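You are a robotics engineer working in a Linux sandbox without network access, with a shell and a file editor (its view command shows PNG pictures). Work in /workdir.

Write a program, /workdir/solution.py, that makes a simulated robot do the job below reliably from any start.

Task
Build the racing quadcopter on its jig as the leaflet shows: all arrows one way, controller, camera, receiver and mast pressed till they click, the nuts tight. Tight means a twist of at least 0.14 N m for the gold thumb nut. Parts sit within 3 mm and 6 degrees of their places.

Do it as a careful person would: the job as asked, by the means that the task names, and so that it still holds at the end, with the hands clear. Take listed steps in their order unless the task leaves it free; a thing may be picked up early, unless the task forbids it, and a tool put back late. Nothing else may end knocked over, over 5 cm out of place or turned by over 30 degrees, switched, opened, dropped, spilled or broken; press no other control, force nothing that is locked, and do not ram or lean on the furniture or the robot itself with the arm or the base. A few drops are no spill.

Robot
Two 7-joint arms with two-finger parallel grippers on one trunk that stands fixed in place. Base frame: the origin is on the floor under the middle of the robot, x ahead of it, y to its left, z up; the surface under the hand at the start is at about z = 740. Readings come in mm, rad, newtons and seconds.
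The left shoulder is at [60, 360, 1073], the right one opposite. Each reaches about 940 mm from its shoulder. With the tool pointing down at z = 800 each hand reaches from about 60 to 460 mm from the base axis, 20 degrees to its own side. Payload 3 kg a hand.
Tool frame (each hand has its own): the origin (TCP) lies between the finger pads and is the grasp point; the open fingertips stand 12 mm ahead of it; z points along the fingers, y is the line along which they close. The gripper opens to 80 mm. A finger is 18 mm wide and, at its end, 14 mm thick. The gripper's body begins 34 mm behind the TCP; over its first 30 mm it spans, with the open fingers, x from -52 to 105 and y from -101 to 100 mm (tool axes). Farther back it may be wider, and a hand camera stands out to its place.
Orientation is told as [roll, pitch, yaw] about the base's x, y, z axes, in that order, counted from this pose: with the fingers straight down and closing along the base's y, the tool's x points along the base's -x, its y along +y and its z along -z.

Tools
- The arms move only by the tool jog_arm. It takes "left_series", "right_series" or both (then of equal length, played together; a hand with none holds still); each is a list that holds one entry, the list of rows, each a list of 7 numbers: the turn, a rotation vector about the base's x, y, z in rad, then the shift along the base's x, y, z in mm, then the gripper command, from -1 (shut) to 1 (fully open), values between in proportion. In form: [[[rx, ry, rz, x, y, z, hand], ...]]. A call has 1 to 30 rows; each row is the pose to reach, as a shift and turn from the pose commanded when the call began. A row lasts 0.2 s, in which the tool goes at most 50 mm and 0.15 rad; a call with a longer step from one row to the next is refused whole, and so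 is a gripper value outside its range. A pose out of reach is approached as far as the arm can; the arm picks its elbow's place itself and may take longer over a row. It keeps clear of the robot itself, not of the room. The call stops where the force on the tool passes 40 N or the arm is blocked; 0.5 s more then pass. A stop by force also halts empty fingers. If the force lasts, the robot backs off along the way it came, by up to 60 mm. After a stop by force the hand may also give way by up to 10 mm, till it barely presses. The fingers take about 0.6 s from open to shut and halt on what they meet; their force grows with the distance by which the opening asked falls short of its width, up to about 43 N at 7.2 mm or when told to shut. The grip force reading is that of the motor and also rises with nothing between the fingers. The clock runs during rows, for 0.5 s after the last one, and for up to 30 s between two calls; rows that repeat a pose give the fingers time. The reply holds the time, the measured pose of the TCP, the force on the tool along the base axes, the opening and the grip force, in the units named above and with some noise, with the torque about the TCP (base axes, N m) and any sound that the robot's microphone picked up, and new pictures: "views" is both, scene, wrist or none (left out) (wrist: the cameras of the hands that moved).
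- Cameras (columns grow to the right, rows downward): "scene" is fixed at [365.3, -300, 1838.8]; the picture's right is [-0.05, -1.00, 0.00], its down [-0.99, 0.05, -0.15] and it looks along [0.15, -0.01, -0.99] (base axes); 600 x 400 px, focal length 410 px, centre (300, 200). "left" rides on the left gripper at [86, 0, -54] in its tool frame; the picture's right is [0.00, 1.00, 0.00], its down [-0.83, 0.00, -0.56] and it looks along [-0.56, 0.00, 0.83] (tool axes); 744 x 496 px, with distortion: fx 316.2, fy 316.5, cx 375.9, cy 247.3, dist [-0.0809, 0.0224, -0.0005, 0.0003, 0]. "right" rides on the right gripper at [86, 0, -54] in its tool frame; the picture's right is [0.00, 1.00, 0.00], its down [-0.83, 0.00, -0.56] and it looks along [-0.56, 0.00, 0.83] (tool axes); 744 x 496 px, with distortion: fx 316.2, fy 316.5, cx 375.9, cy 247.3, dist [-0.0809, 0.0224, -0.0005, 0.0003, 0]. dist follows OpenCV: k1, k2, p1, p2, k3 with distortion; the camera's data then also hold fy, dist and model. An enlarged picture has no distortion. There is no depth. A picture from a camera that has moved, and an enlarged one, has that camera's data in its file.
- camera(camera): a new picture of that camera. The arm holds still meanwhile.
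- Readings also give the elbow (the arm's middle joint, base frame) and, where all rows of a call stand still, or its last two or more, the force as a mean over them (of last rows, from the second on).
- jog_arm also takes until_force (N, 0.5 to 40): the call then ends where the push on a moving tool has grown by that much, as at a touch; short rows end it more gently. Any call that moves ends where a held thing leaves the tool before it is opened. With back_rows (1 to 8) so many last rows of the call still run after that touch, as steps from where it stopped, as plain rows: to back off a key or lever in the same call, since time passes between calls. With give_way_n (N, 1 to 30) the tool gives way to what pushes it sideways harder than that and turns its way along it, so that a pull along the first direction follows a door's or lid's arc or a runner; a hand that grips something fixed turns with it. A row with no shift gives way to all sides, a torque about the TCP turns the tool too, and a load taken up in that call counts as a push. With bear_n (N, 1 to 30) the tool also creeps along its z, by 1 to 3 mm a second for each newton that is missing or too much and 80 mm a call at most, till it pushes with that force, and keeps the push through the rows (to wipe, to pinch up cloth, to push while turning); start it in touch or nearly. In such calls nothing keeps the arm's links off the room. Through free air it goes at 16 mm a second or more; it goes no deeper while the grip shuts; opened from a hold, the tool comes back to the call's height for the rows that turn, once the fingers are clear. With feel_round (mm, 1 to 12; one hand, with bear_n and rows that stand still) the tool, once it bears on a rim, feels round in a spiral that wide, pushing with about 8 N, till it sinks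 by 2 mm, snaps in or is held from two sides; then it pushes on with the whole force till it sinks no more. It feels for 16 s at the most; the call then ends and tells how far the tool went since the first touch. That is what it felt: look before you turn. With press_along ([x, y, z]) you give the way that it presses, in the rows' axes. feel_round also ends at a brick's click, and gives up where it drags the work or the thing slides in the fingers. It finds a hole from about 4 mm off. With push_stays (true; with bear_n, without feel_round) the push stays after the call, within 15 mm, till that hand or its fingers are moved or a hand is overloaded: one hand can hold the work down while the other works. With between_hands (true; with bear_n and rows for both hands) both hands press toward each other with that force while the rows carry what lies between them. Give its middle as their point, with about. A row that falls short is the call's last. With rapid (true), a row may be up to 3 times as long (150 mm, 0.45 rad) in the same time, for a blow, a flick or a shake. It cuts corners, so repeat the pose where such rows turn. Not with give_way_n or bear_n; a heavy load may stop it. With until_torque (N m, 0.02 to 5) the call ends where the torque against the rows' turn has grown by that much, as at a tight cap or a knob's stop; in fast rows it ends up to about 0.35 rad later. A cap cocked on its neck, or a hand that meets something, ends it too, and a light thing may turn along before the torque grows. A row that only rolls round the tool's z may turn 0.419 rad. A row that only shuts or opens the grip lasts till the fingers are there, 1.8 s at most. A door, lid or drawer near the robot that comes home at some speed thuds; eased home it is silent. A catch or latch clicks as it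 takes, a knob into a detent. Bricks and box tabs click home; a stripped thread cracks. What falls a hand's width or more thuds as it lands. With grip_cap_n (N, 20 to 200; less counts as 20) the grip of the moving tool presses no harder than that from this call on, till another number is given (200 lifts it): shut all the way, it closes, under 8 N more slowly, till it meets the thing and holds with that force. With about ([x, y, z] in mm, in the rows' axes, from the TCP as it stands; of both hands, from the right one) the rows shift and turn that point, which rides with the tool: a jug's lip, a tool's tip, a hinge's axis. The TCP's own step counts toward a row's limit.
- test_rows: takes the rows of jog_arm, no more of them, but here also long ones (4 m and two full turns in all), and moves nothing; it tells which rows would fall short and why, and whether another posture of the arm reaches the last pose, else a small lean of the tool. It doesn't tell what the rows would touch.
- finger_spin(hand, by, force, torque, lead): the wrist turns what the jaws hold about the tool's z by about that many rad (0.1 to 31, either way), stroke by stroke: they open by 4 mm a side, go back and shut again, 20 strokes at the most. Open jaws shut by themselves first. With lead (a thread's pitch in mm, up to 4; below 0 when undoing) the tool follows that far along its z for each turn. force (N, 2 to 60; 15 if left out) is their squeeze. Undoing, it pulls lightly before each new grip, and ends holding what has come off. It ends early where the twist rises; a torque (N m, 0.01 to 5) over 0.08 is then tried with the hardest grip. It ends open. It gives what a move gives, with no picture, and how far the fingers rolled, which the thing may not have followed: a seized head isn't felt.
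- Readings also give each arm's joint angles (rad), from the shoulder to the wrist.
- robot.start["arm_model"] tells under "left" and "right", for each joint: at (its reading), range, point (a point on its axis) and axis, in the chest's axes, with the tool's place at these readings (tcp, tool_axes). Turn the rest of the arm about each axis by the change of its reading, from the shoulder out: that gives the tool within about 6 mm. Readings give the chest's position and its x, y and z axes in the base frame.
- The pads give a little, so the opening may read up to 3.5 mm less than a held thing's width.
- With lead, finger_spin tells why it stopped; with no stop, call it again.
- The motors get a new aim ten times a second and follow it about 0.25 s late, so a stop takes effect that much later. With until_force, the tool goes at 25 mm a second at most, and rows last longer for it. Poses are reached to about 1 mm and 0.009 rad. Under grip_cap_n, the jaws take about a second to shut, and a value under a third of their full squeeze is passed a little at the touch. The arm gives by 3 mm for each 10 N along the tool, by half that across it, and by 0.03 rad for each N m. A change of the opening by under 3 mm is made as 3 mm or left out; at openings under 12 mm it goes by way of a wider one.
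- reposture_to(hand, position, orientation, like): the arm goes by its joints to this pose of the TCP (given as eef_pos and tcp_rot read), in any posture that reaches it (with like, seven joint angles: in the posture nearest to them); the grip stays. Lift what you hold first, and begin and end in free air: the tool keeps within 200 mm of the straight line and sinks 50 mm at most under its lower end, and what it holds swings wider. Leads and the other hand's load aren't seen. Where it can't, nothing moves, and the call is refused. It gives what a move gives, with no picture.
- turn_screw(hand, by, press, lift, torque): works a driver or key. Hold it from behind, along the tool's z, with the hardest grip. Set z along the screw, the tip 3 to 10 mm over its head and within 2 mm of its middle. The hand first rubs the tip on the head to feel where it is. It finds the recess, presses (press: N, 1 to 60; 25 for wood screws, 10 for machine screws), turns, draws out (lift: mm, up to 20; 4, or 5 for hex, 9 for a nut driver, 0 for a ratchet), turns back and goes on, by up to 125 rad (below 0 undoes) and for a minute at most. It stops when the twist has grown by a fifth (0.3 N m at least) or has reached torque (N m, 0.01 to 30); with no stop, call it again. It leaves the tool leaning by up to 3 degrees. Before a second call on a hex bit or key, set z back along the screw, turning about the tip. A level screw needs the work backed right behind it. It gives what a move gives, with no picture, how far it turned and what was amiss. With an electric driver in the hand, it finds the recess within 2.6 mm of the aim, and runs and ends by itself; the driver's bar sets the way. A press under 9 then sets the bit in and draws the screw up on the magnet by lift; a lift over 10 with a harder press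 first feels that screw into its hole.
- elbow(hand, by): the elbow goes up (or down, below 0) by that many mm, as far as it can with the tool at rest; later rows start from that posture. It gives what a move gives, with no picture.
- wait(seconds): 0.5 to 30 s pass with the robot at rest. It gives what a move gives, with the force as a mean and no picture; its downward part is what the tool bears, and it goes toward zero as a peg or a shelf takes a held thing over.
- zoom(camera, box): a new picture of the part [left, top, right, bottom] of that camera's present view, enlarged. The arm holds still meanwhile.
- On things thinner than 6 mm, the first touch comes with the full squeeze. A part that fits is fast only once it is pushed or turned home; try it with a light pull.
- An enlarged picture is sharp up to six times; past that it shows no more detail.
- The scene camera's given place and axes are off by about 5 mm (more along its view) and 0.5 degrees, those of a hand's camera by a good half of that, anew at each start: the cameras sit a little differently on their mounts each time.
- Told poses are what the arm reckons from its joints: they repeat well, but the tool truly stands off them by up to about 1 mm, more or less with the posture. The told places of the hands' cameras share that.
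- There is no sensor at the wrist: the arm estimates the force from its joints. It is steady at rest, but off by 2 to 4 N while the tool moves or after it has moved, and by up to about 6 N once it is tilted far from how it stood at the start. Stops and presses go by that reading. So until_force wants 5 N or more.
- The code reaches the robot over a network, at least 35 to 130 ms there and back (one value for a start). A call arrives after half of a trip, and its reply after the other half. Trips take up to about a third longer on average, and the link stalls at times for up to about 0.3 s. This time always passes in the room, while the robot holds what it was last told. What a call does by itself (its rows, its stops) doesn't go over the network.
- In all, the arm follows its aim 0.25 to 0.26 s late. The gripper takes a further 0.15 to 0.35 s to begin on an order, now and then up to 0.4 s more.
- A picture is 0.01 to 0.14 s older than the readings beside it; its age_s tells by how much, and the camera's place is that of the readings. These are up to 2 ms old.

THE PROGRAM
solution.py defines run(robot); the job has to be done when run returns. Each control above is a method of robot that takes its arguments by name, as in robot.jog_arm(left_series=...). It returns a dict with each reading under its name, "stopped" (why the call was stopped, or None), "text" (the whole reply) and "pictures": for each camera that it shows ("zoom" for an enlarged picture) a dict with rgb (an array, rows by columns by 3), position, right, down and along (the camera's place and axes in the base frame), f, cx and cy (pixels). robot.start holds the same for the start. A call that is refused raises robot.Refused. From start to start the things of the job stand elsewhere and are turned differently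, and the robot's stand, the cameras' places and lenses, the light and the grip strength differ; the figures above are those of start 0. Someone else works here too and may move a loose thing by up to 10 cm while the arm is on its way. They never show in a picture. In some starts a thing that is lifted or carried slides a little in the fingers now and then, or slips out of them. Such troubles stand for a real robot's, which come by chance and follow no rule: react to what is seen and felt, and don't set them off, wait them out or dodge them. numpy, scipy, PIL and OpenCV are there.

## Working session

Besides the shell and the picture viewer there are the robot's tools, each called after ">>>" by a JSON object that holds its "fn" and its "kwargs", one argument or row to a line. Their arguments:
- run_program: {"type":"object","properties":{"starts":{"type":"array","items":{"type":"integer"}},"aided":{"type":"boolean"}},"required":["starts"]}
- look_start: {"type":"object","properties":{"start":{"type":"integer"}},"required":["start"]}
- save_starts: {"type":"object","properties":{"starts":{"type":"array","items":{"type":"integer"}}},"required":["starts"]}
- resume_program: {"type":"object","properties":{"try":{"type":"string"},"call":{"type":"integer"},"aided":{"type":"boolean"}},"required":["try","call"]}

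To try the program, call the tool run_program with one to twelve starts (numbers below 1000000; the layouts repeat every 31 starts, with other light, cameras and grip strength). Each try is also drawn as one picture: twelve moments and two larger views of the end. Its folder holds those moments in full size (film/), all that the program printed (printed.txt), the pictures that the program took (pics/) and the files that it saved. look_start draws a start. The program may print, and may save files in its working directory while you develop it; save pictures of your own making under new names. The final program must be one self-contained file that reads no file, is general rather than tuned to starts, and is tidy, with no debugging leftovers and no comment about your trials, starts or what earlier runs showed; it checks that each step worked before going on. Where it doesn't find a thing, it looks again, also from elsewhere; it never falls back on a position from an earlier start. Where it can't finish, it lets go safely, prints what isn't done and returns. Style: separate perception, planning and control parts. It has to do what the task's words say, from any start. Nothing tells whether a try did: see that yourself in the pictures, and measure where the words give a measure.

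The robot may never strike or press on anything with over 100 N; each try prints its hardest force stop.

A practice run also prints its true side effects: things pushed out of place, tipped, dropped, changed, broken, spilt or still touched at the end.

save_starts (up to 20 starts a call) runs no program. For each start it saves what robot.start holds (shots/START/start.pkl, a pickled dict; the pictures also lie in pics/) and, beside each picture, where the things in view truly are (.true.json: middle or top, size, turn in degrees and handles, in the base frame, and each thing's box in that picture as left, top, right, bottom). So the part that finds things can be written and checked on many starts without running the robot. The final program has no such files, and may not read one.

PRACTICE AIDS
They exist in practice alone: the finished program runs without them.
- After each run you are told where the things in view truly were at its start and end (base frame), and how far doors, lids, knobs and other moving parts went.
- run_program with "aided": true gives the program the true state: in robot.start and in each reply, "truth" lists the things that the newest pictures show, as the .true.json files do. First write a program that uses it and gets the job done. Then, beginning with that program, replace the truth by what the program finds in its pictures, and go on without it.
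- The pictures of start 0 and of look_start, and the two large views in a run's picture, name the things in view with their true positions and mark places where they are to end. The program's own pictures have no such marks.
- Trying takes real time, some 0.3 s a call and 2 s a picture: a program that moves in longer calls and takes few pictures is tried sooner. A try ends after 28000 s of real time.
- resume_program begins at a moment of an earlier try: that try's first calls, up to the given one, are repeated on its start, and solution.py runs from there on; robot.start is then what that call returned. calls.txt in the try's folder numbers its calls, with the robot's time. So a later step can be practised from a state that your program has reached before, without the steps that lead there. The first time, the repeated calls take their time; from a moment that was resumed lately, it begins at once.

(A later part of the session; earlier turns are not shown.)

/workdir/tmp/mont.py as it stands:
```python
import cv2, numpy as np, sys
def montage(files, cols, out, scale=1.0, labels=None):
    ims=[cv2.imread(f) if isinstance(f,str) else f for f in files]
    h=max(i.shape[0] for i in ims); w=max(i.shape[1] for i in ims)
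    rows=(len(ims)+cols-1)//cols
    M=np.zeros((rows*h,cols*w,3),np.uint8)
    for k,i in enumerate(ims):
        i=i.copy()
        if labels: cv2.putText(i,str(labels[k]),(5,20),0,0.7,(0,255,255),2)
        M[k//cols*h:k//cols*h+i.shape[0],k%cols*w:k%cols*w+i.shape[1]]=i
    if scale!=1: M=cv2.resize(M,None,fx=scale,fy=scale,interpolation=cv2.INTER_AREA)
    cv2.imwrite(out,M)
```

>>> {"fn": "run_program", "kwargs": {
  "starts": [4],
  "aided": true
}}

```text
start 4: the program ran to its end; ended at 1 s after 10 calls; force stops 0; side effects: none; picture: runs/004_start4/film.png
truly, at the start (base frame, mm): bottom plate middle [478.0, -3.0, 766.0], turned -88.0 degrees; orange motor arm middle [651.0, -376.0, 757.0], turned -89.0 degrees; orange motor arm middle [361.0, -248.0, 757.0], turned -45.0 degrees; white motor arm middle [839.0, -435.0, 757.0], turned -87.0 degrees; white motor arm middle [742.0, -364.0, 757.0], turned -60.0 degrees; grey deck plate middle [515.0, 199.0, 761.0], turned -166.0 degrees; blue power board middle [370.0, -402.0, 744.0], turned -13.0 degrees; purple standoff middle [673.0, 287.0, 755.0], turned -105.0 degrees; purple standoff middle [832.0, 199.0, 755.0], turned 99.0 degrees; purple standoff middle [781.0, 208.0, 755.0], turned 43.0 degrees; purple standoff middle [616.0, -141.0, 761.0], turned -114.0 degrees; top plate middle [669.0, 60.0, 760.0], turned 83.0 degrees; red flight controller middle [588.0, -332.0, 745.0], turned -179.0 degrees; yellow nose camera middle [436.0, -503.0, 749.0], turned 149.0 degrees; green tail receiver middle [483.0, -438.0, 748.0], turned -106.0 degrees; white compass mast middle [737.0, 268.0, 762.0], turned -112.0 degrees
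truly, at the end (base frame, mm): bottom plate middle [478.0, -3.0, 766.0], turned -88.0 degrees; orange motor arm middle [651.0, -376.0, 757.0], turned -89.0 degrees; orange motor arm middle [361.0, -248.0, 757.0], turned -45.0 degrees; white motor arm middle [839.0, -435.0, 757.0], turned -87.0 degrees; white motor arm middle [742.0, -364.0, 757.0], turned -60.0 degrees; grey deck plate middle [515.0, 199.0, 761.0], turned -166.0 degrees; blue power board middle [370.0, -402.0, 744.0], turned -13.0 degrees; purple standoff middle [673.0, 287.0, 755.0], turned -105.0 degrees; purple standoff middle [832.0, 199.0, 755.0], turned 99.0 degrees; purple standoff middle [781.0, 208.0, 755.0], turned 43.0 degrees; purple standoff middle [616.0, -141.0, 761.0], turned -114.0 degrees; top plate middle [669.0, 60.0, 760.0], turned 83.0 degrees; red flight controller middle [588.0, -332.0, 745.0], turned -179.0 degrees; yellow nose camera middle [436.0, -503.0, 749.0], turned 149.0 degrees; green tail receiver middle [483.0, -438.0, 748.0], turned -106.0 degrees; white compass mast middle [737.0, 268.0, 762.0], turned -112.0 degrees
lt': 0, 'foot_top_z': [740.0, 774.0]}, {'name': 'orange motor arm', 'centre': [361.0, -248.0, 757.0], 'size': [132.0, 31.0, 34.0], 'yaw': -45.0, 'tilt': 0, 'foot_top_z': [740.0, 774.0]}, {'name': 'white motor arm', 'centre': [839.0, -435.0, 757.0], 'size': [132.0, 31.0, 34.0], 'yaw': -87.0, 'tilt': 0, 'foot_top_z': [740.0, 774.0]}, {'name': 'white motor arm', 'centre': [742.0, -364.0, 757.0], 'size': [132.0, 31.0, 34.0], 'yaw': -60.0, 'tilt': 0, 'foot_top_z': [740.0, 774.0]}, {'name': 'grey deck plate', 'centre': [515.0, 199.0, 761.0], 'size': [155.0, 58.0, 22.0], 'yaw': -166.0, 'tilt': 9, 'foot_top_z': [738.0, 784.0]}, {'name': 'blue power board', 'centre':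 [370.0, -402.0, 744.0], 'size': [50.0, 41.0, 9.0], 'yaw': -13.0, 'tilt': 0, 'foot_top_z': [740.0, 749.0]}, {'name': 'purple standoff', 'centre': [673.0, 287.0, 755.0], 'size': [12.0, 12.0, 30.0], 'yaw': -105.0, 'tilt': 0, 'foot_top_z': [740.0, 770.0]}, {'name': 'purple standoff', 'centre': [832.0, 199.0, 755.0], 'size': [12.0, 12.0, 30.0], 'yaw': 99.0, 'tilt': 0, 'foot_top_z': [740.0, 770.0]}, {'name': 'purple standoff', 'centre': [781.0, 208.0, 755.0], 'size': [12.0, 12.0, 30.0], 'yaw': 43.0, 'tilt': 0, 'foot_top_z': [740.0, 770.0]}, {'name': 'purple standoff', 'centre': [616.0, -141.0, 761.0], 'size': [12.0, 12.0, 30.0], 'yaw': -114.0, 'tilt': 0, 'foot_top_z': [746.0, 776.0]}, {'name': 'top plate', 'centre': [669.0, 60.0, 760.0], 'size': [155.0, 58.0, 12.0], 'yaw': 83.0, 'tilt': 6, 'foot_top_z': [746.0, 774.0]}, {'name': 'red flight controller', 'centre': [588.0, -332.0, 745.0], 'size': [41.0, 41.0, 10.0], 'yaw': -179.0, 'tilt': 0, 'foot_top_z': [740.0, 750.0]}, {'name': 'yellow nose camera', 'centre': [436.0, -503.0, 749.0], 'size': [31.0, 19.0, 24.0], 'yaw': 149.0, 'tilt': 90, 'foot_top_z': [740.0, 759.0]}, {'name': 'green tail receiver', 'centre': [483.0, -438.0, 748.0], 'size': [39.0, 25.0, 16.0], 'yaw': -106.0, 'tilt': 0, 'foot_top_z': [740.0, 756.0]}, {'name': 'white compass mast', 'centre': [737.0, 268.0, 762.0], 'size': [38.0, 38.0, 44.0], 'yaw': -112.0, 'tilt': 0, 'foot_top_z': [740.0, 784.0]}]
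dict_keys(['stopped', 'text', '2.86 times; it has an f, cx and cy of its own', 'truth', 'pictures']) 2.86 times; it has an f, cx and cy of its own
{'position': array([ 316.9, -190.8, 1863.2]), 'right': array([ 0.2444, -0.9697,  0.    ]), 'down': array([-0.9282, -0.234 , -0.2894]), 'along': array([ 0.2806,  0.0707, -0.9572]), 'f': 1299.8, 'cx': 171.4, 'cy': 571.4, 'age_s': 0.098, 'rgb': (400, 600, 3)}
```

```bash
cd /workdir; ls runs/004_start4 runs/004_start4/pics; head -c 1500 runs/004_start4/printed.txt; cat runs/004_start4/calls.txt; python3 -c "
import sys,glob; sys.path.insert(0,'tmp')
from mont import *
f=sorted(glob.glob('runs/004_start4/pics/*zoom*.png'))
montage(f[1:],3,'tmp/m.png',1)
"
```

```text
runs/004_start4:
calls.txt
film
film.png
pics
printed.txt
solution.py

runs/004_start4/pics:
000_left.json
000_left.png
000_right.json
000_right.png
000_scene.json
000_scene.png
001_zoom.json
001_zoom.png
002_zoom.json
002_zoom.png
003_zoom.json
003_zoom.png
004_zoom.json
004_zoom.png
005_zoom.json
005_zoom.png
006_zoom.json
006_zoom.png
007_zoom.json
007_zoom.png
008_zoom.json
008_zoom.png
009_zoom.json
009_zoom.png
010_zoom.json
010_zoom.png
['Refused', 'start']
dict_keys(['stopped', 'text', 't', 'left_eef_pos', 'left_tcp_rot', 'left_force', 'left_wrist_torque', 'left_width', 'left_finger_force', 'left_joint angles', 'left_elbow', 'right_eef_pos', 'right_tcp_rot', 'right_force', 'right_wrist_torque', 'right_width', 'right_finger_force', 'right_joint angles', 'right_elbow', 'chest position', 'chest axes', 'truth', 'pictures', 'arm_model'])
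[{'name': 'bottom plate', 'centre': [478.0, -3.0, 766.0], 'size': [155.0, 58.0, 52.0], 'yaw': -88.0, 'tilt': 0, 'foot_top_z': [740.0, 792.0]}, {'name': 'orange motor arm', 'centre': [651.0, -376.0, 757.0], 'size': [132.0, 31.0, 34.0], 'yaw': -89.0, 'tilt': 0, 'foot_top_z': [740.0, 774.0]}, {'name': 'orange motor arm', 'centre': [361.0, -248.0, 757.0], 'size': [132.0, 31.0, 34.0], 'yaw': -45.0, 'tilt': 0, 'foot_top_z': [740.0, 774.0]}, {'name': 'white motor arm', 'centre': [839.0, -435.0, 757.0], 'size': [132.0, 31.0, 34.0], 'yaw': -87.0, 'tilt': 0, 'foot_top_z': [740.0, 774.0]}, {'name': 'white motor arm', 'centre': [742.0, -364.0, 757.0], 'size': [132.0, 31.0, 34.0], 'yaw': -60.0, 'tilt': 0, 'foot_top_z': [740.0, 774.0]}, {'name': 'grey deck plate', 'centre': [515.0, 199.0, 761.0], 'size': [155.0, 58.0, 22.0], 'yaw': -166.0, 'tilt': 9, 'foot_top_z': [738.0, 784.0]}, {'name': 'blue power board', 'centre': [370.0, -402.0, 744.0], 'size': [50.0, 41.0, 9.0], 'yaw': -13.0, 'tilt': 0, 'foot_top_z': [740.0, 749.0]}, {'name': 'purple standoff', 'centre': [673.0, 287.0, 755.0], 'size': 1 0.1 s zoom
2 0.2 s zoom
3 0.3 s zoom
4 0.4 s zoom
5 0.5 s zoom
6 0.6 s zoom
7 0.7 s zoom
8 0.8 s zoom
9 0.9 s zoom
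10 1.0 s zoom
```

View /workdir/tmp/m.png

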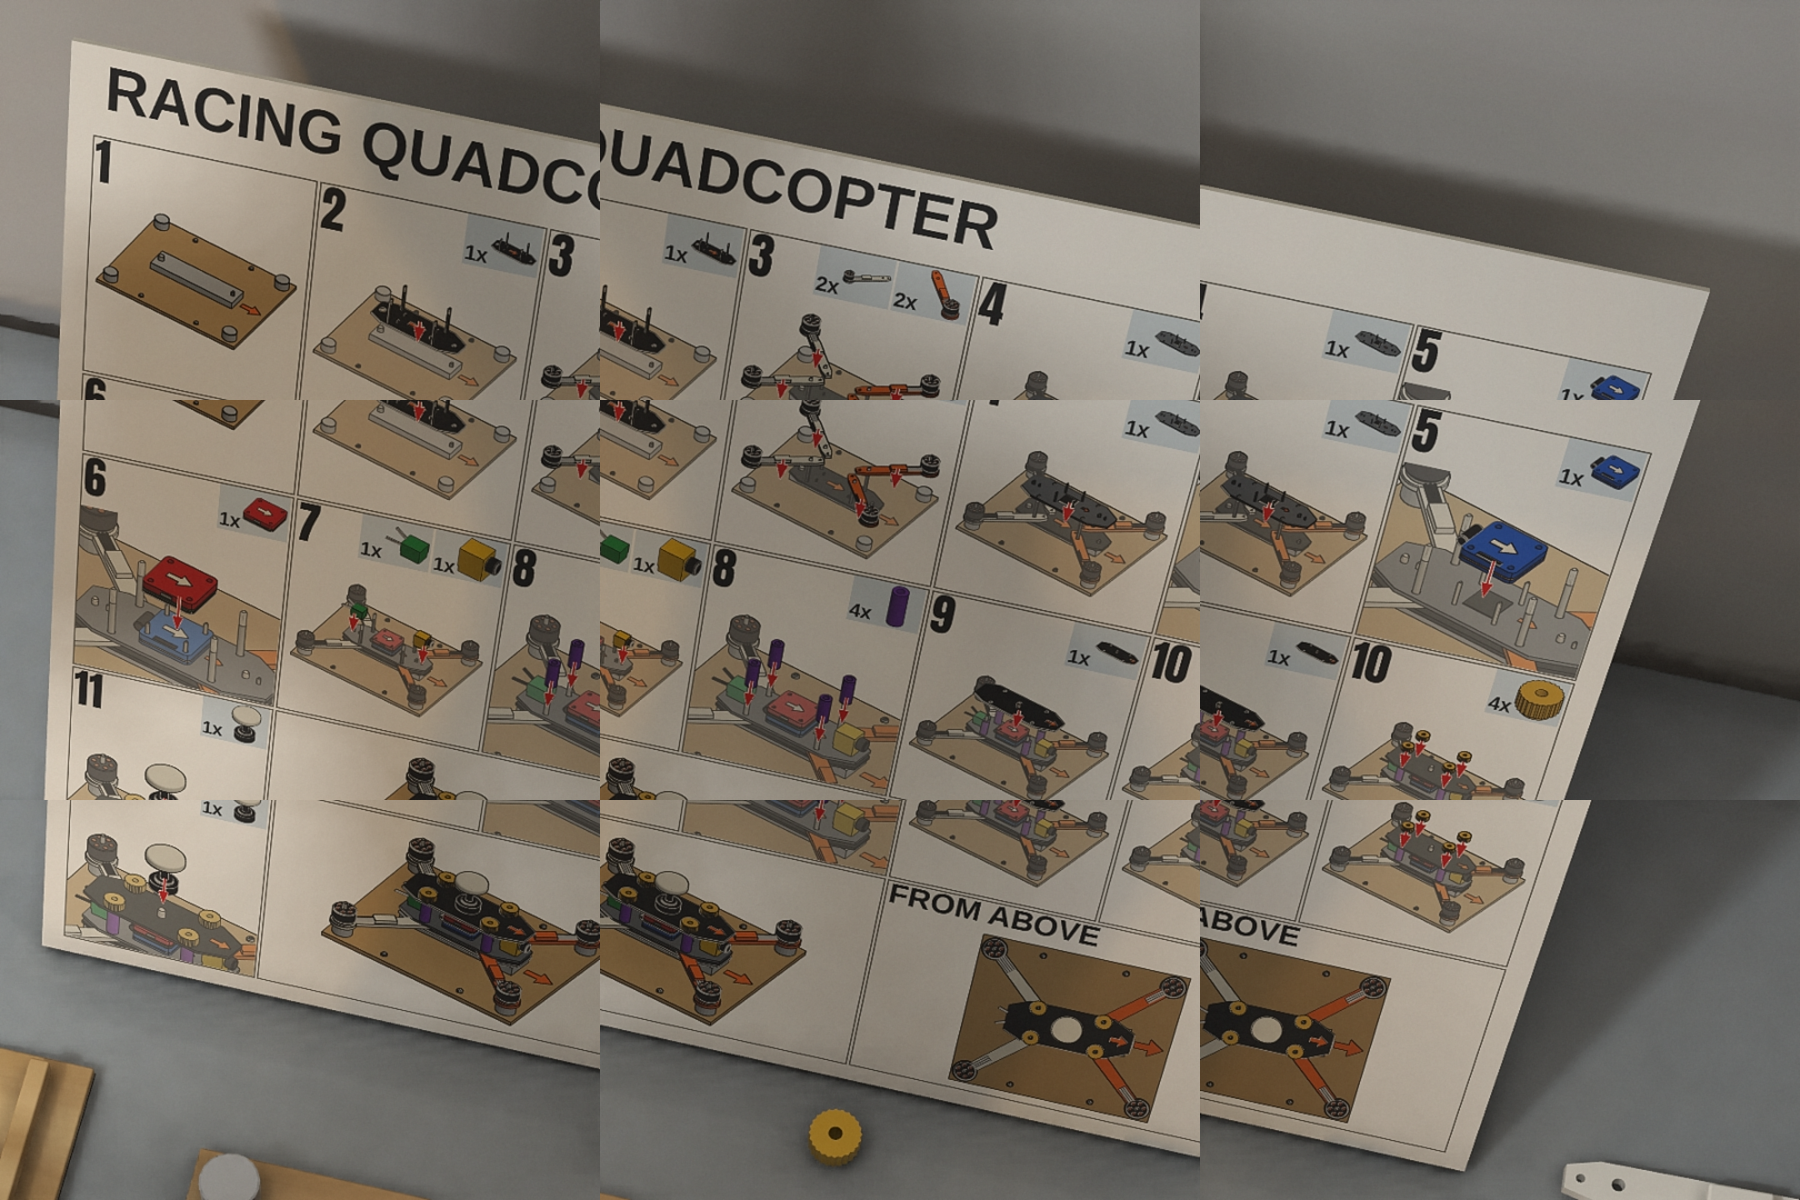

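```bash
cd /workdir; cat > xlib.py <<'E'
import numpy as np, cv2, pickle, time
from scipy.spatial.transform import Rotation as Rot
R0=np.diag([-1.,1,-1])
def rpy(r): return Rot.from_euler('xyz',r).as_matrix()@R0
def Rz(a): return Rot.from_rotvec([0,0,a]).as_matrix()
def Ry(a): return Rot.from_rotvec([0,a,0]).as_matrix()
def Rx(a): return Rot.from_rotvec([a,0,0]).as_matrix()
class X:
    def __init__(s,robot):
        s.r=robot; s.last=robot.start; s.g={h:robot.start[h+'_width']/40-1 for h in('left','right')}; s.log=[]
        s.g={h:float(np.clip(v,-1,1)) for h,v in s.g.items()}
    def pose(s,h): return np.array(s.last[h+'_eef_pos']),rpy(s.last[h+'_tcp_rot'])
    def upd(s,r):
        s.last={**s.last,**r}; return r
    def move(s,h,p,R=None,g=None,v=45,w=0.14,hold=0,**kw):
        p0,Ra=s.pose(h)
        if R is None: R=Ra
        if g is not None: s.g[h]=g
        d=np.array(p,float)-p0; rv=Rot.from_matrix(R@Ra.T).as_rotvec()
        n=int(max(1,np.ceil(np.linalg.norm(d)/v),np.ceil(np.linalg.norm(rv)/w)))
        m=min(n,30-hold)
        rows=[list(map(float,[*(rv*k/n),*(d*k/n),s.g[h]])) for k in range(1,m+1)]
        rows+=[rows[-1]]*hold
        r=s.upd(s.r.jog_arm(**{h+'_series':[rows]},**kw))
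        if r['stopped']: print('STOP',r['stopped'])
        elif m<n: return s.move(h,p,R,g,v,w,hold,**kw)
        return r
    def cam(s,h):
        p=s.r.camera(camera=h)['pictures'][h]; return p
    def proj(s,h,P):
        p,R=s.pose(h); q=R.T@(np.array(P)-p)-np.array([86,0,-54.])
        c=np.array([q[1],q@[-.8275,0,-.5614],q@[-.5614,0,.8275]])
        x,y=c[:2]/c[2]; r2=x*x+y*y; k=1-0.0809*r2+0.0224*r2*r2
        return np.array([375.9+316.2*x*k,247.3+316.5*y*k]),c[2]
    def zoomat(s,h,P,half,tag=None):
        uv,z=s.proj(h,P); hh=max(316*half/z,41); hw=hh*1.5
        u=np.clip(uv[0],hw,744-hw); v=np.clip(uv[1],hh,496-hh)
        r=s.r.zoom(camera=h,box=[float(u-hw),float(v-hh),float(u+hw),float(v+hh)])
        return r['pictures']['zoom']
def lookpose(P,dist,yaw,elev):
    """tool pose with the camera axis through P; elev: angle of the view below the horizontal"""
    R=Rz(yaw)@Ry(np.radians(elev-55.85))@R0
    c=np.array(P)-dist*(R@np.array([-.5614,0,.8275]))
    return c-R@np.array([86,0,-54.]),R
E
cat > solution.py <<'E'
import sys,os
sys.path.insert(0,'/workdir')
print(os.getcwd(), os.listdir('.'), os.path.exists('/workdir/xlib.py'))
from xlib import *
def run(robot):
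    x=X(robot)
    x.move('left',[450,350,1050])
    p,R=lookpose([900,-150,880],300,0.15,40)
    print(p)
    r=x.move('right',p,R,views='wrist'); print(r['text'])
    for j in range(3):
        for i in range(4):
            r=robot.zoom(camera='right', box=[150+i*110,80+j*90,150+i*110+150,80+j*90+100])
    print(r['text'])
E
```

```text
(no output)
```

>>> {"fn": "run_program", "kwargs": {
  "starts": [4]
}}

```text
start 4: the program ran to its end; ended at 6 s after 14 calls; force stops 0; side effects: none; picture: runs/005_start4/film.png
truly, at the start (base frame, mm): bottom plate middle [478.0, -3.0, 766.0], turned -88.0 degrees; orange motor arm middle [651.0, -376.0, 757.0], turned -89.0 degrees; orange motor arm middle [361.0, -248.0, 757.0], turned -45.0 degrees; white motor arm middle [839.0, -435.0, 757.0], turned -87.0 degrees; white motor arm middle [742.0, -364.0, 757.0], turned -60.0 degrees; grey deck plate middle [515.0, 199.0, 761.0], turned -166.0 degrees; blue power board middle [370.0, -402.0, 744.0], turned -13.0 degrees; purple standoff middle [673.0, 287.0, 755.0], turned -105.0 degrees; purple standoff middle [832.0, 199.0, 755.0], turned 99.0 degrees; purple standoff middle [781.0, 208.0, 755.0], turned 43.0 degrees; purple standoff middle [616.0, -141.0, 761.0], turned -114.0 degrees; top plate middle [669.0, 60.0, 760.0], turned 83.0 degrees; red flight controller middle [588.0, -332.0, 745.0], turned -179.0 degrees; yellow nose camera middle [436.0, -503.0, 749.0], turned 149.0 degrees; green tail receiver middle [483.0, -438.0, 748.0], turned -106.0 degrees; white compass mast middle [737.0, 268.0, 762.0], turned -112.0 degrees
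truly, at the end (base frame, mm): bottom plate middle [478.0, -3.0, 766.0], turned -88.0 degrees; orange motor arm middle [361.0, -248.0, 757.0], turned -45.0 degrees; white motor arm middle [839.0, -435.0, 757.0], turned -87.0 degrees; white motor arm middle [742.0, -364.0, 757.0], turned -60.0 degrees; grey deck plate middle [515.0, 199.0, 761.0], turned -166.0 degrees; purple standoff middle [673.0, 287.0, 755.0], turned -105.0 degrees; purple standoff middle [832.0, 199.0, 755.0], turned 99.0 degrees; purple standoff middle [781.0, 208.0, 755.0], turned 43.0 degrees; purple standoff middle [616.0, -141.0, 761.0], turned -114.0 degrees; top plate middle [669.0, 60.0, 760.0], turned 83.0 degrees; white compass mast middle [737.0, 268.0, 762.0], turned -112.0 degrees; gold thumb nut middle [460.0, -123.0, 746.0], turned 150.0 degrees; gold thumb nut middle [462.0, -201.0, 746.0], turned -59.0 degrees; gold thumb nut middle [801.0, -161.0, 746.0], turned 86.0 degrees; gold thumb nut middle [520.0, 283.0, 746.0], turned -37.0 degrees; leaflet middle [924.0, -120.0, 873.0], turned -90.0 degrees
/workdir/runs/005_start4 ['.link', 'solution.py', 'printed.txt', 'pics'] True
[ 769.14611328 -169.7766307  1044.35408151]
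t: 4.8
left_eef_pos: [450.5, 349.2, 1050.0]
left_tcp_rot: [0.0, 0.0, 0.0]
left_force: [0.9, 0.6, -0.3]
left_wrist_torque: [0.28, -0.11, -0.11]
left_width: 80.1
left_finger_force: 0.0
left_joint angles: [0.073, -0.459, -0.044, 2.594, -0.023, 1.005, 0.047]
left_elbow: [-5.8, 367.8, 1393.0]
right_eef_pos: [769.8, -169.6, 1044.2]
right_tcp_rot: [-0.001, -0.271, 0.152]
right_force: [-0.6, 0.1, 0.0]
right_wrist_torque: [-0.16, -0.16, -0.17]
right_width: 80.1
right_finger_force: 0.0
right_joint angles: [0.129, 0.469, 0.166, 1.571, -0.145, 0.843, 0.197]
right_elbow: [271.9, -319.0, 1317.9]
right joints allow a turn about the tool's z of: [2.094, -4.189]
chest position: [0.1, -0.1, 1072.9]
chest axes: [[1.0, 0.0001, 0.0001], [-0.0001, 1.0, 0.0001], [-0.0001, -0.0001, 1.0]]
4.56 times; it has an f, cx and cy of its own
```

```bash
cd /workdir; python3 -c "
import sys,glob; sys.path.insert(0,'tmp')
from mont import *
f=sorted(glob.glob('runs/005_start4/pics/*zoom*.png'))
print(cv2.imread(f[0]).shape)
montage([cv2.rotate(cv2.imread(i),cv2.ROTATE_180) for i in f[::-1]],4,'tmp/m.png',0.67)
"; ls runs/005_start4/pics
```

```text
(500, 744, 3)
000_left.json
000_left.png
000_right.json
000_right.png
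000_scene.json
000_scene.png
002_right.json
002_right.png
003_zoom.json
003_zoom.png
004_zoom.json
004_zoom.png
005_zoom.json
005_zoom.png
007_zoom.json
007_zoom.png
008_zoom.json
008_zoom.png
009_zoom.json
009_zoom.png
010_zoom.json
010_zoom.png
011_zoom.json
011_zoom.png
012_zoom.json
012_zoom.png
013_zoom.json
013_zoom.png
014_zoom.json
014_zoom.png
015_zoom.json
015_zoom.png
```

View /workdir/tmp/m.png

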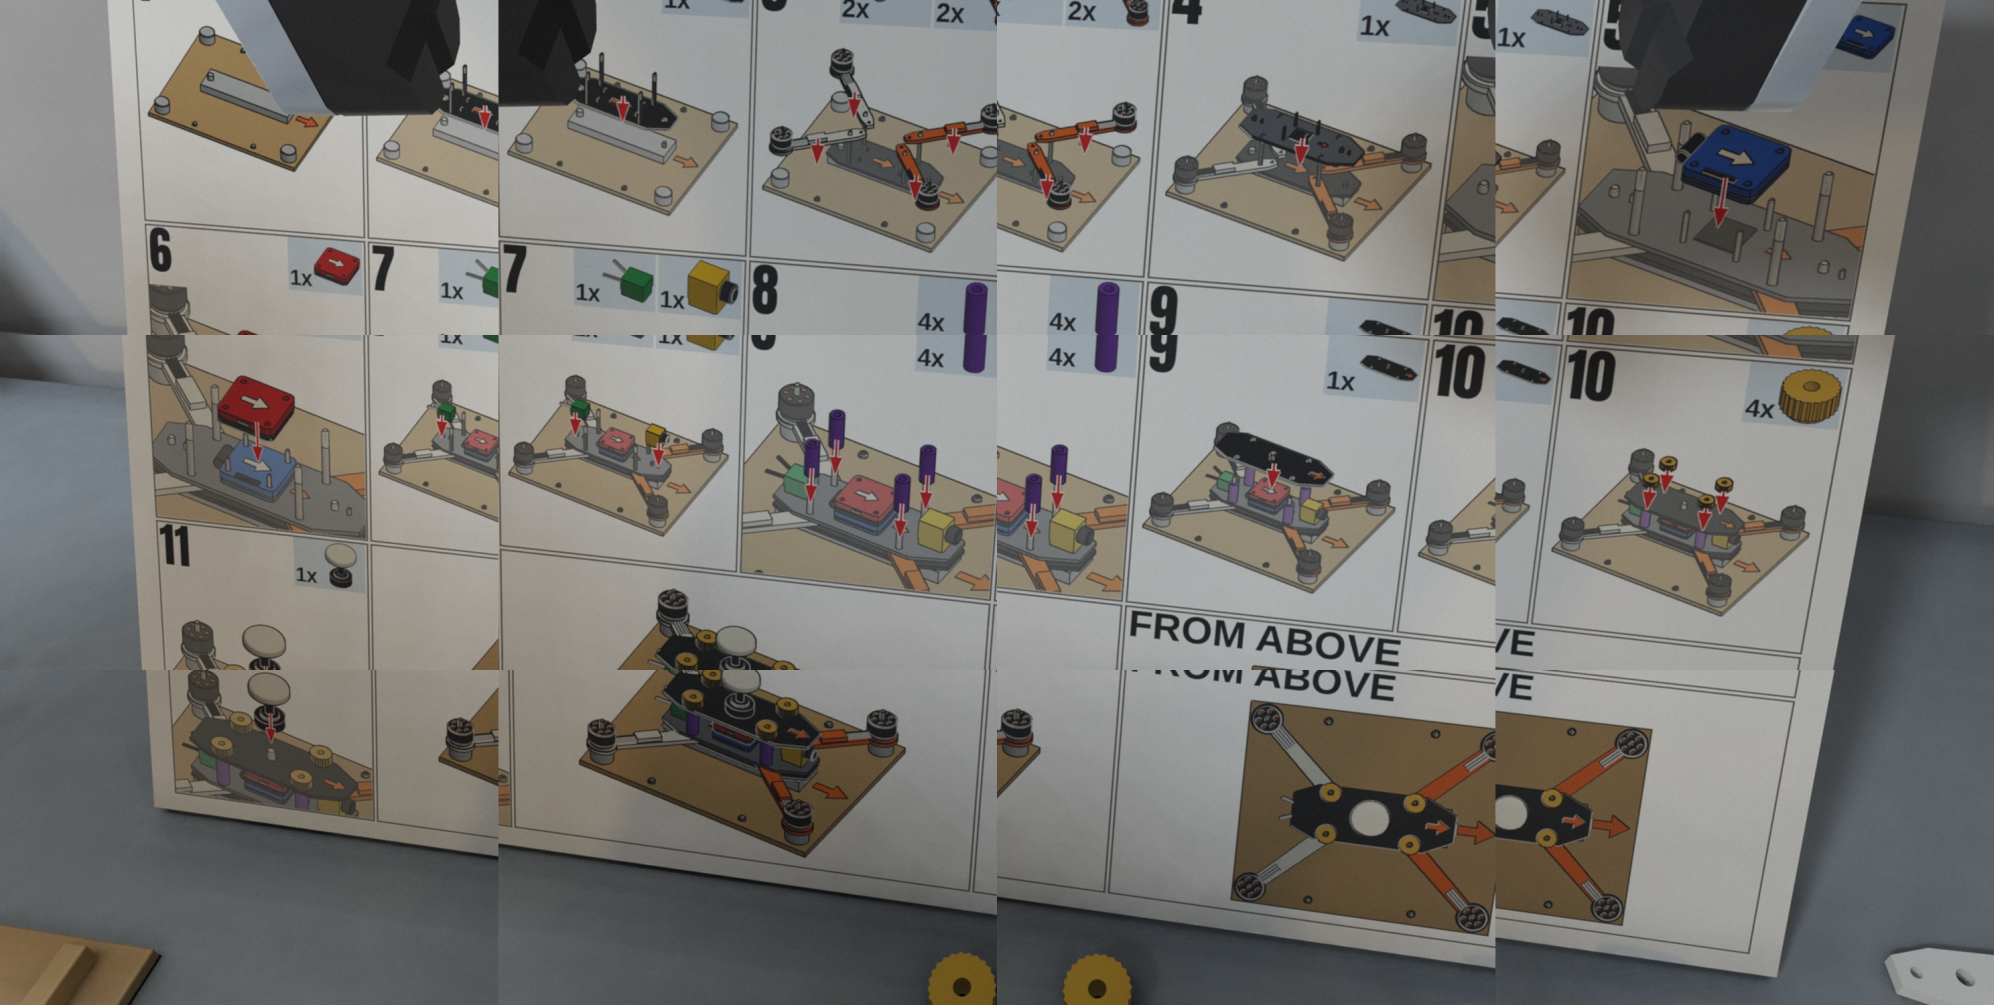

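```bash
cd /workdir; cat > solution.py <<'E'
import sys,os
sys.path.insert(0,'/workdir')
from xlib import *
def run(robot):
    x=X(robot); out=[]
    def shots(h,name,P,half,views,dist=220):
        for yaw,el in views:
            p,R=lookpose(P,dist,np.radians(yaw),el)
            x.move(h,p,R,hold=2)
            z=x.zoomat(h,P,half)
            out.append(dict(name=name,hand=h,pic=z,pose=x.pose(h),q=x.last[h+'_joint angles']))
            print(name,yaw,el,np.round(x.pose(h)[0]-p,1))
    x.move('left',[450,450,1050])
    V=[(0,90),(0,56),(-60,40),(60,40)]
    shots('right','blue',[370,-402,744],32,[(0,90),(0,56),(-90,45),(90,45)],200)
    shots('right','yellow',[436,-503,749],25,[(0,90),(0,45),(-90,35),(90,35),(-150,35),(45,35)],200)
    shots('right','green',[483,-438,748],28,[(0,90),(0,45),(-90,35),(90,35)],200)
    shots('right','red',[588,-332,745],32,[(0,90),(0,45),(-90,35),(90,35)],200)
    shots('right','orange',[651,-376,757],50,[(0,90),(0,56),(0,30),(-60,40),(60,40)])
    shots('right','white',[742,-364,757],50,[(30,90),(30,35)])
    shots('right','jig',[660,-130,750],110,[(0,80),(0,56),(-60,50),(60,50)],300)
    shots('right','nut',[462,-201,746],15,[(0,90),(0,30)],200)
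    shots('right','bottom',[478,-3,755],60,[(0,90),(0,56),(0,30),(60,40),(90,45)])
    x.move('right',[450,-400,1050],R0)
    shots('left','deck',[515,199,761],60,[(-76,90),(-76,56),(-76,30),(0,45),(100,35)])
    shots('left','top',[669,60,760],60,[(0,90),(0,56),(0,30),(-60,45)])
    shots('left','mast',[737,268,762],30,[(0,80),(0,56),(-30,25)],200)
    shots('left','standoff',[673,287,755],22,[(0,90),(0,56),(-30,25)],200)
    pickle.dump(out,open('survey.pkl','wb'))
E
```

```text
(no output)
```

>>> {"fn": "run_program", "kwargs": {
  "starts": [4],
  "aided": true
}}

```text
start 4: the program ran to its end; ended at 149 s after 104 calls; force stops 4, the hardest at 63 N; side effects: none; picture: runs/006_start4/film.png
truly, at the start (base frame, mm): bottom plate middle [478.0, -3.0, 766.0], turned -88.0 degrees; orange motor arm middle [651.0, -376.0, 757.0], turned -89.0 degrees; orange motor arm middle [361.0, -248.0, 757.0], turned -45.0 degrees; white motor arm middle [839.0, -435.0, 757.0], turned -87.0 degrees; white motor arm middle [742.0, -364.0, 757.0], turned -60.0 degrees; grey deck plate middle [515.0, 199.0, 761.0], turned -166.0 degrees; blue power board middle [370.0, -402.0, 744.0], turned -13.0 degrees; purple standoff middle [673.0, 287.0, 755.0], turned -105.0 degrees; purple standoff middle [832.0, 199.0, 755.0], turned 99.0 degrees; purple standoff middle [781.0, 208.0, 755.0], turned 43.0 degrees; purple standoff middle [616.0, -141.0, 761.0], turned -114.0 degrees; top plate middle [669.0, 60.0, 760.0], turned 83.0 degrees; red flight controller middle [588.0, -332.0, 745.0], turned -179.0 degrees; yellow nose camera middle [436.0, -503.0, 749.0], turned 149.0 degrees; green tail receiver middle [483.0, -438.0, 748.0], turned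 -106.0 degrees; white compass mast middle [737.0, 268.0, 762.0], turned -112.0 degrees
truly, at the end (base frame, mm): bottom plate middle [478.0, -3.0, 766.0], turned -88.0 degrees; orange motor arm middle [651.0, -376.0, 757.0], turned -89.0 degrees; orange motor arm middle [361.0, -248.0, 757.0], turned -45.0 degrees; white motor arm middle [839.0, -435.0, 757.0], turned -87.0 degrees; white motor arm middle [742.0, -364.0, 757.0], turned -60.0 degrees; grey deck plate middle [515.0, 199.0, 761.0], turned -166.0 degrees; blue power board middle [370.0, -402.0, 744.0], turned -13.0 degrees; purple standoff middle [673.0, 287.0, 755.0], turned -105.0 degrees; purple standoff middle [832.0, 199.0, 755.0], turned 99.0 degrees; purple standoff middle [781.0, 208.0, 755.0], turned 43.0 degrees; purple standoff middle [616.0, -141.0, 761.0], turned -114.0 degrees; top plate middle [669.0, 60.0, 760.0], turned 83.0 degrees; red flight controller middle [588.0, -332.0, 745.0], turned -179.0 degrees; yellow nose camera middle [436.0, -503.0, 749.0], turned 149.0 degrees; green tail receiver middle [483.0, -438.0, 748.0], turned -106.0 degrees; white compass mast middle [737.0, 268.0, 762.0], turned -112.0 degrees
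blue 0 90 [ 0.3  0.  -0.3]
blue 0 56 [-0.2 -0.1  0.4]
blue -90 45 [0.4 0.6 0. ]
blue 90 45 [-0.5 45.2  0. ]
STOP stopped in row 15 (right hand): the arm was blocked; the commanded pose is now the measured one
yellow 0 90 [-46.2  43.3  -2.8]
STOP stopped in row 7 (right hand): the force on the tool passed its limit at 63 N (the readings are from after the stop); the commanded pose is now the measured one
yellow 0 45 [23.2 32.9 -0.2]
yellow -90 35 [ 0.3  0.7 -1. ]
STOP stopped in row 9 (right hand): the force on the tool passed its limit at 51 N (the readings are from after the stop); the commanded pose is now the measured one
yellow 90 35 [-1.7 97.2 -0.9]
yellow -150 35 [ 2.1  4.4 -0.7]
STOP stopped in row 3 (right hand): the force on the tool passed its limit at 44 N (the readings are from after the stop); the commanded pose is now the measured one
yellow 45 35 [105.8  85.6   0.2]
green 0 90 [-0.3  0.  -0.1]
green 0 45 [-0.9  0.1 -0.1]
green -90 35 [0.4 0.4 0.1]
STOP stopped in row 15 (right hand): the force on the tool passed its limit at 40 N (the readings are from after the stop); the commanded pose is now the measured one
green 90 35 [ 0.1 58.4  0.4]
red 0 90 [ 0.2 -0.1 -0.8]
red 0 45 [0.6 0.7 0.2]
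red -90 35 [-0.5 -0.6 -0. ]
red 90 35 [-0.6 78.6  0.6]
orange 0 90 [-0.2  0.3 -0. ]
orange 0 56 [-0.4 -0.1  0.1]
orange 0 30 [-0.1  0.6  0.1]
orange -60 40 [ 0.3 -0.4 -0.2]
orange 60 40 [ 0.   1.5 -0.4]
white 30 90 [-14.   -9.7  -0.8]
white 30 35 [0.1 0.3 0.1]
jig 0 80 [ 0.  -0.1 -0.4]
jig 0 56 [-0.1 -0.1  0.1]
jig -60 50 [-0.4  0.5 -0.2]
jig 60 50 [ 0.9 -0.2  0.3]
nut 0 90 [-0.4  0.2  0.1]
nut 0 30 [-0.  -0.7  0.3]
bottom 0 90 [ 0.4  0.6 -0.1]
bottom 0 56 [-0.1 -0.3 -0. ]
bottom 0 30 [-0.   0.3 -0.1]
bottom 60 40 [ 0.2 -0.5 -0.4]
bottom 90 45 [-0.3  0.4  0.4]
deck -76 90 [ 0.3 -0.7  0.2]
deck -76 56 [-0.4  0.7 -0.2]
deck -76 30 [ 0.2 -0.2 -0.2]
deck 0 45 [0.1 0.7 0.5]
deck 100 35 [-0.  -1.2 -0. ]
top 0 90 [-16.4   5.5  -1.6]
top 0 56 [0.2 0.2 0.3]
top 0 30 [ 0.6  0.  -0.3]
top -60 45 [-0.7 -0.3 -0. ]
mast 0 80 [0.6 0.2 0.1]
mast 0 56 [-0.5 -0.2 -0.1]
mast -30 25 [ 0.3  0.6 -0.2]
standoff 0 90 [-0.2 -0.8 -0.1]
standoff 0 56 [0.1 0.4 0.4]
standoff -30 25 [-0.  -0.1 -0. ]
```

View /workdir/runs/006_start4/film.png

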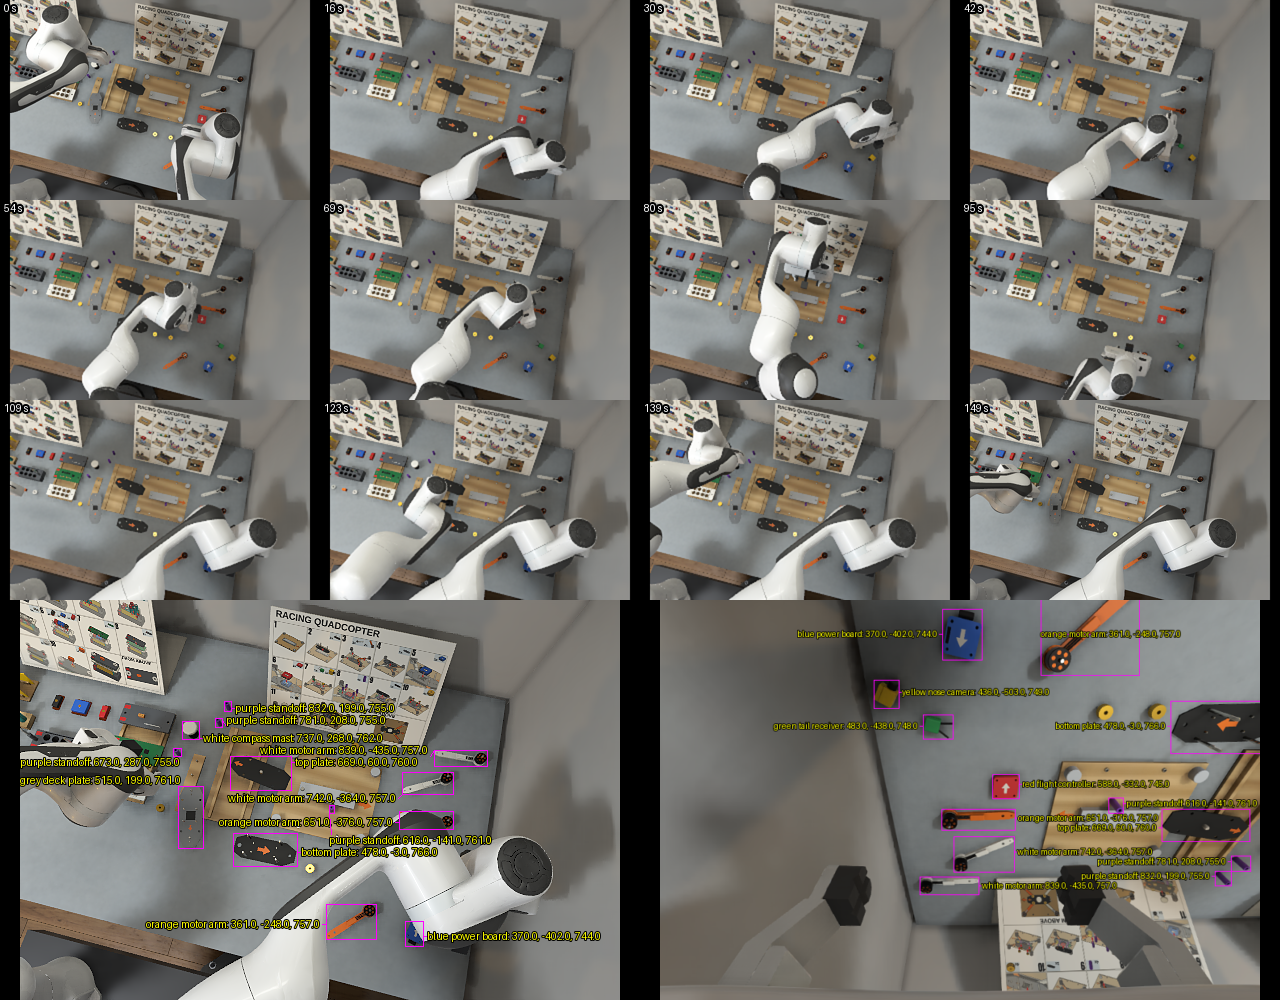

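```bash
cd /workdir; python3 -c "
import sys,glob,pickle; sys.path.insert(0,'tmp')
from mont import *
o=pickle.load(open('runs/006_start4/survey.pkl','rb'))
def m(names,out,cols=3,s=0.8):
    k=[i for i,v in enumerate(o) if v['name'] in names]
    montage([o[i]['pic']['rgb'][::-1,::-1,::-1].copy() for i in k],cols,out,s,k)
m(['blue','red','green'],'tmp/m1.png',4,0.65)
m(['yellow','nut','mast','standoff'],'tmp/m2.png',4,0.65)
m(['orange','white','jig'],'tmp/m3.png',4,0.65)
m(['bottom','deck','top'],'tmp/m4.png',4,0.65)
"
```

```text
(no output)
```

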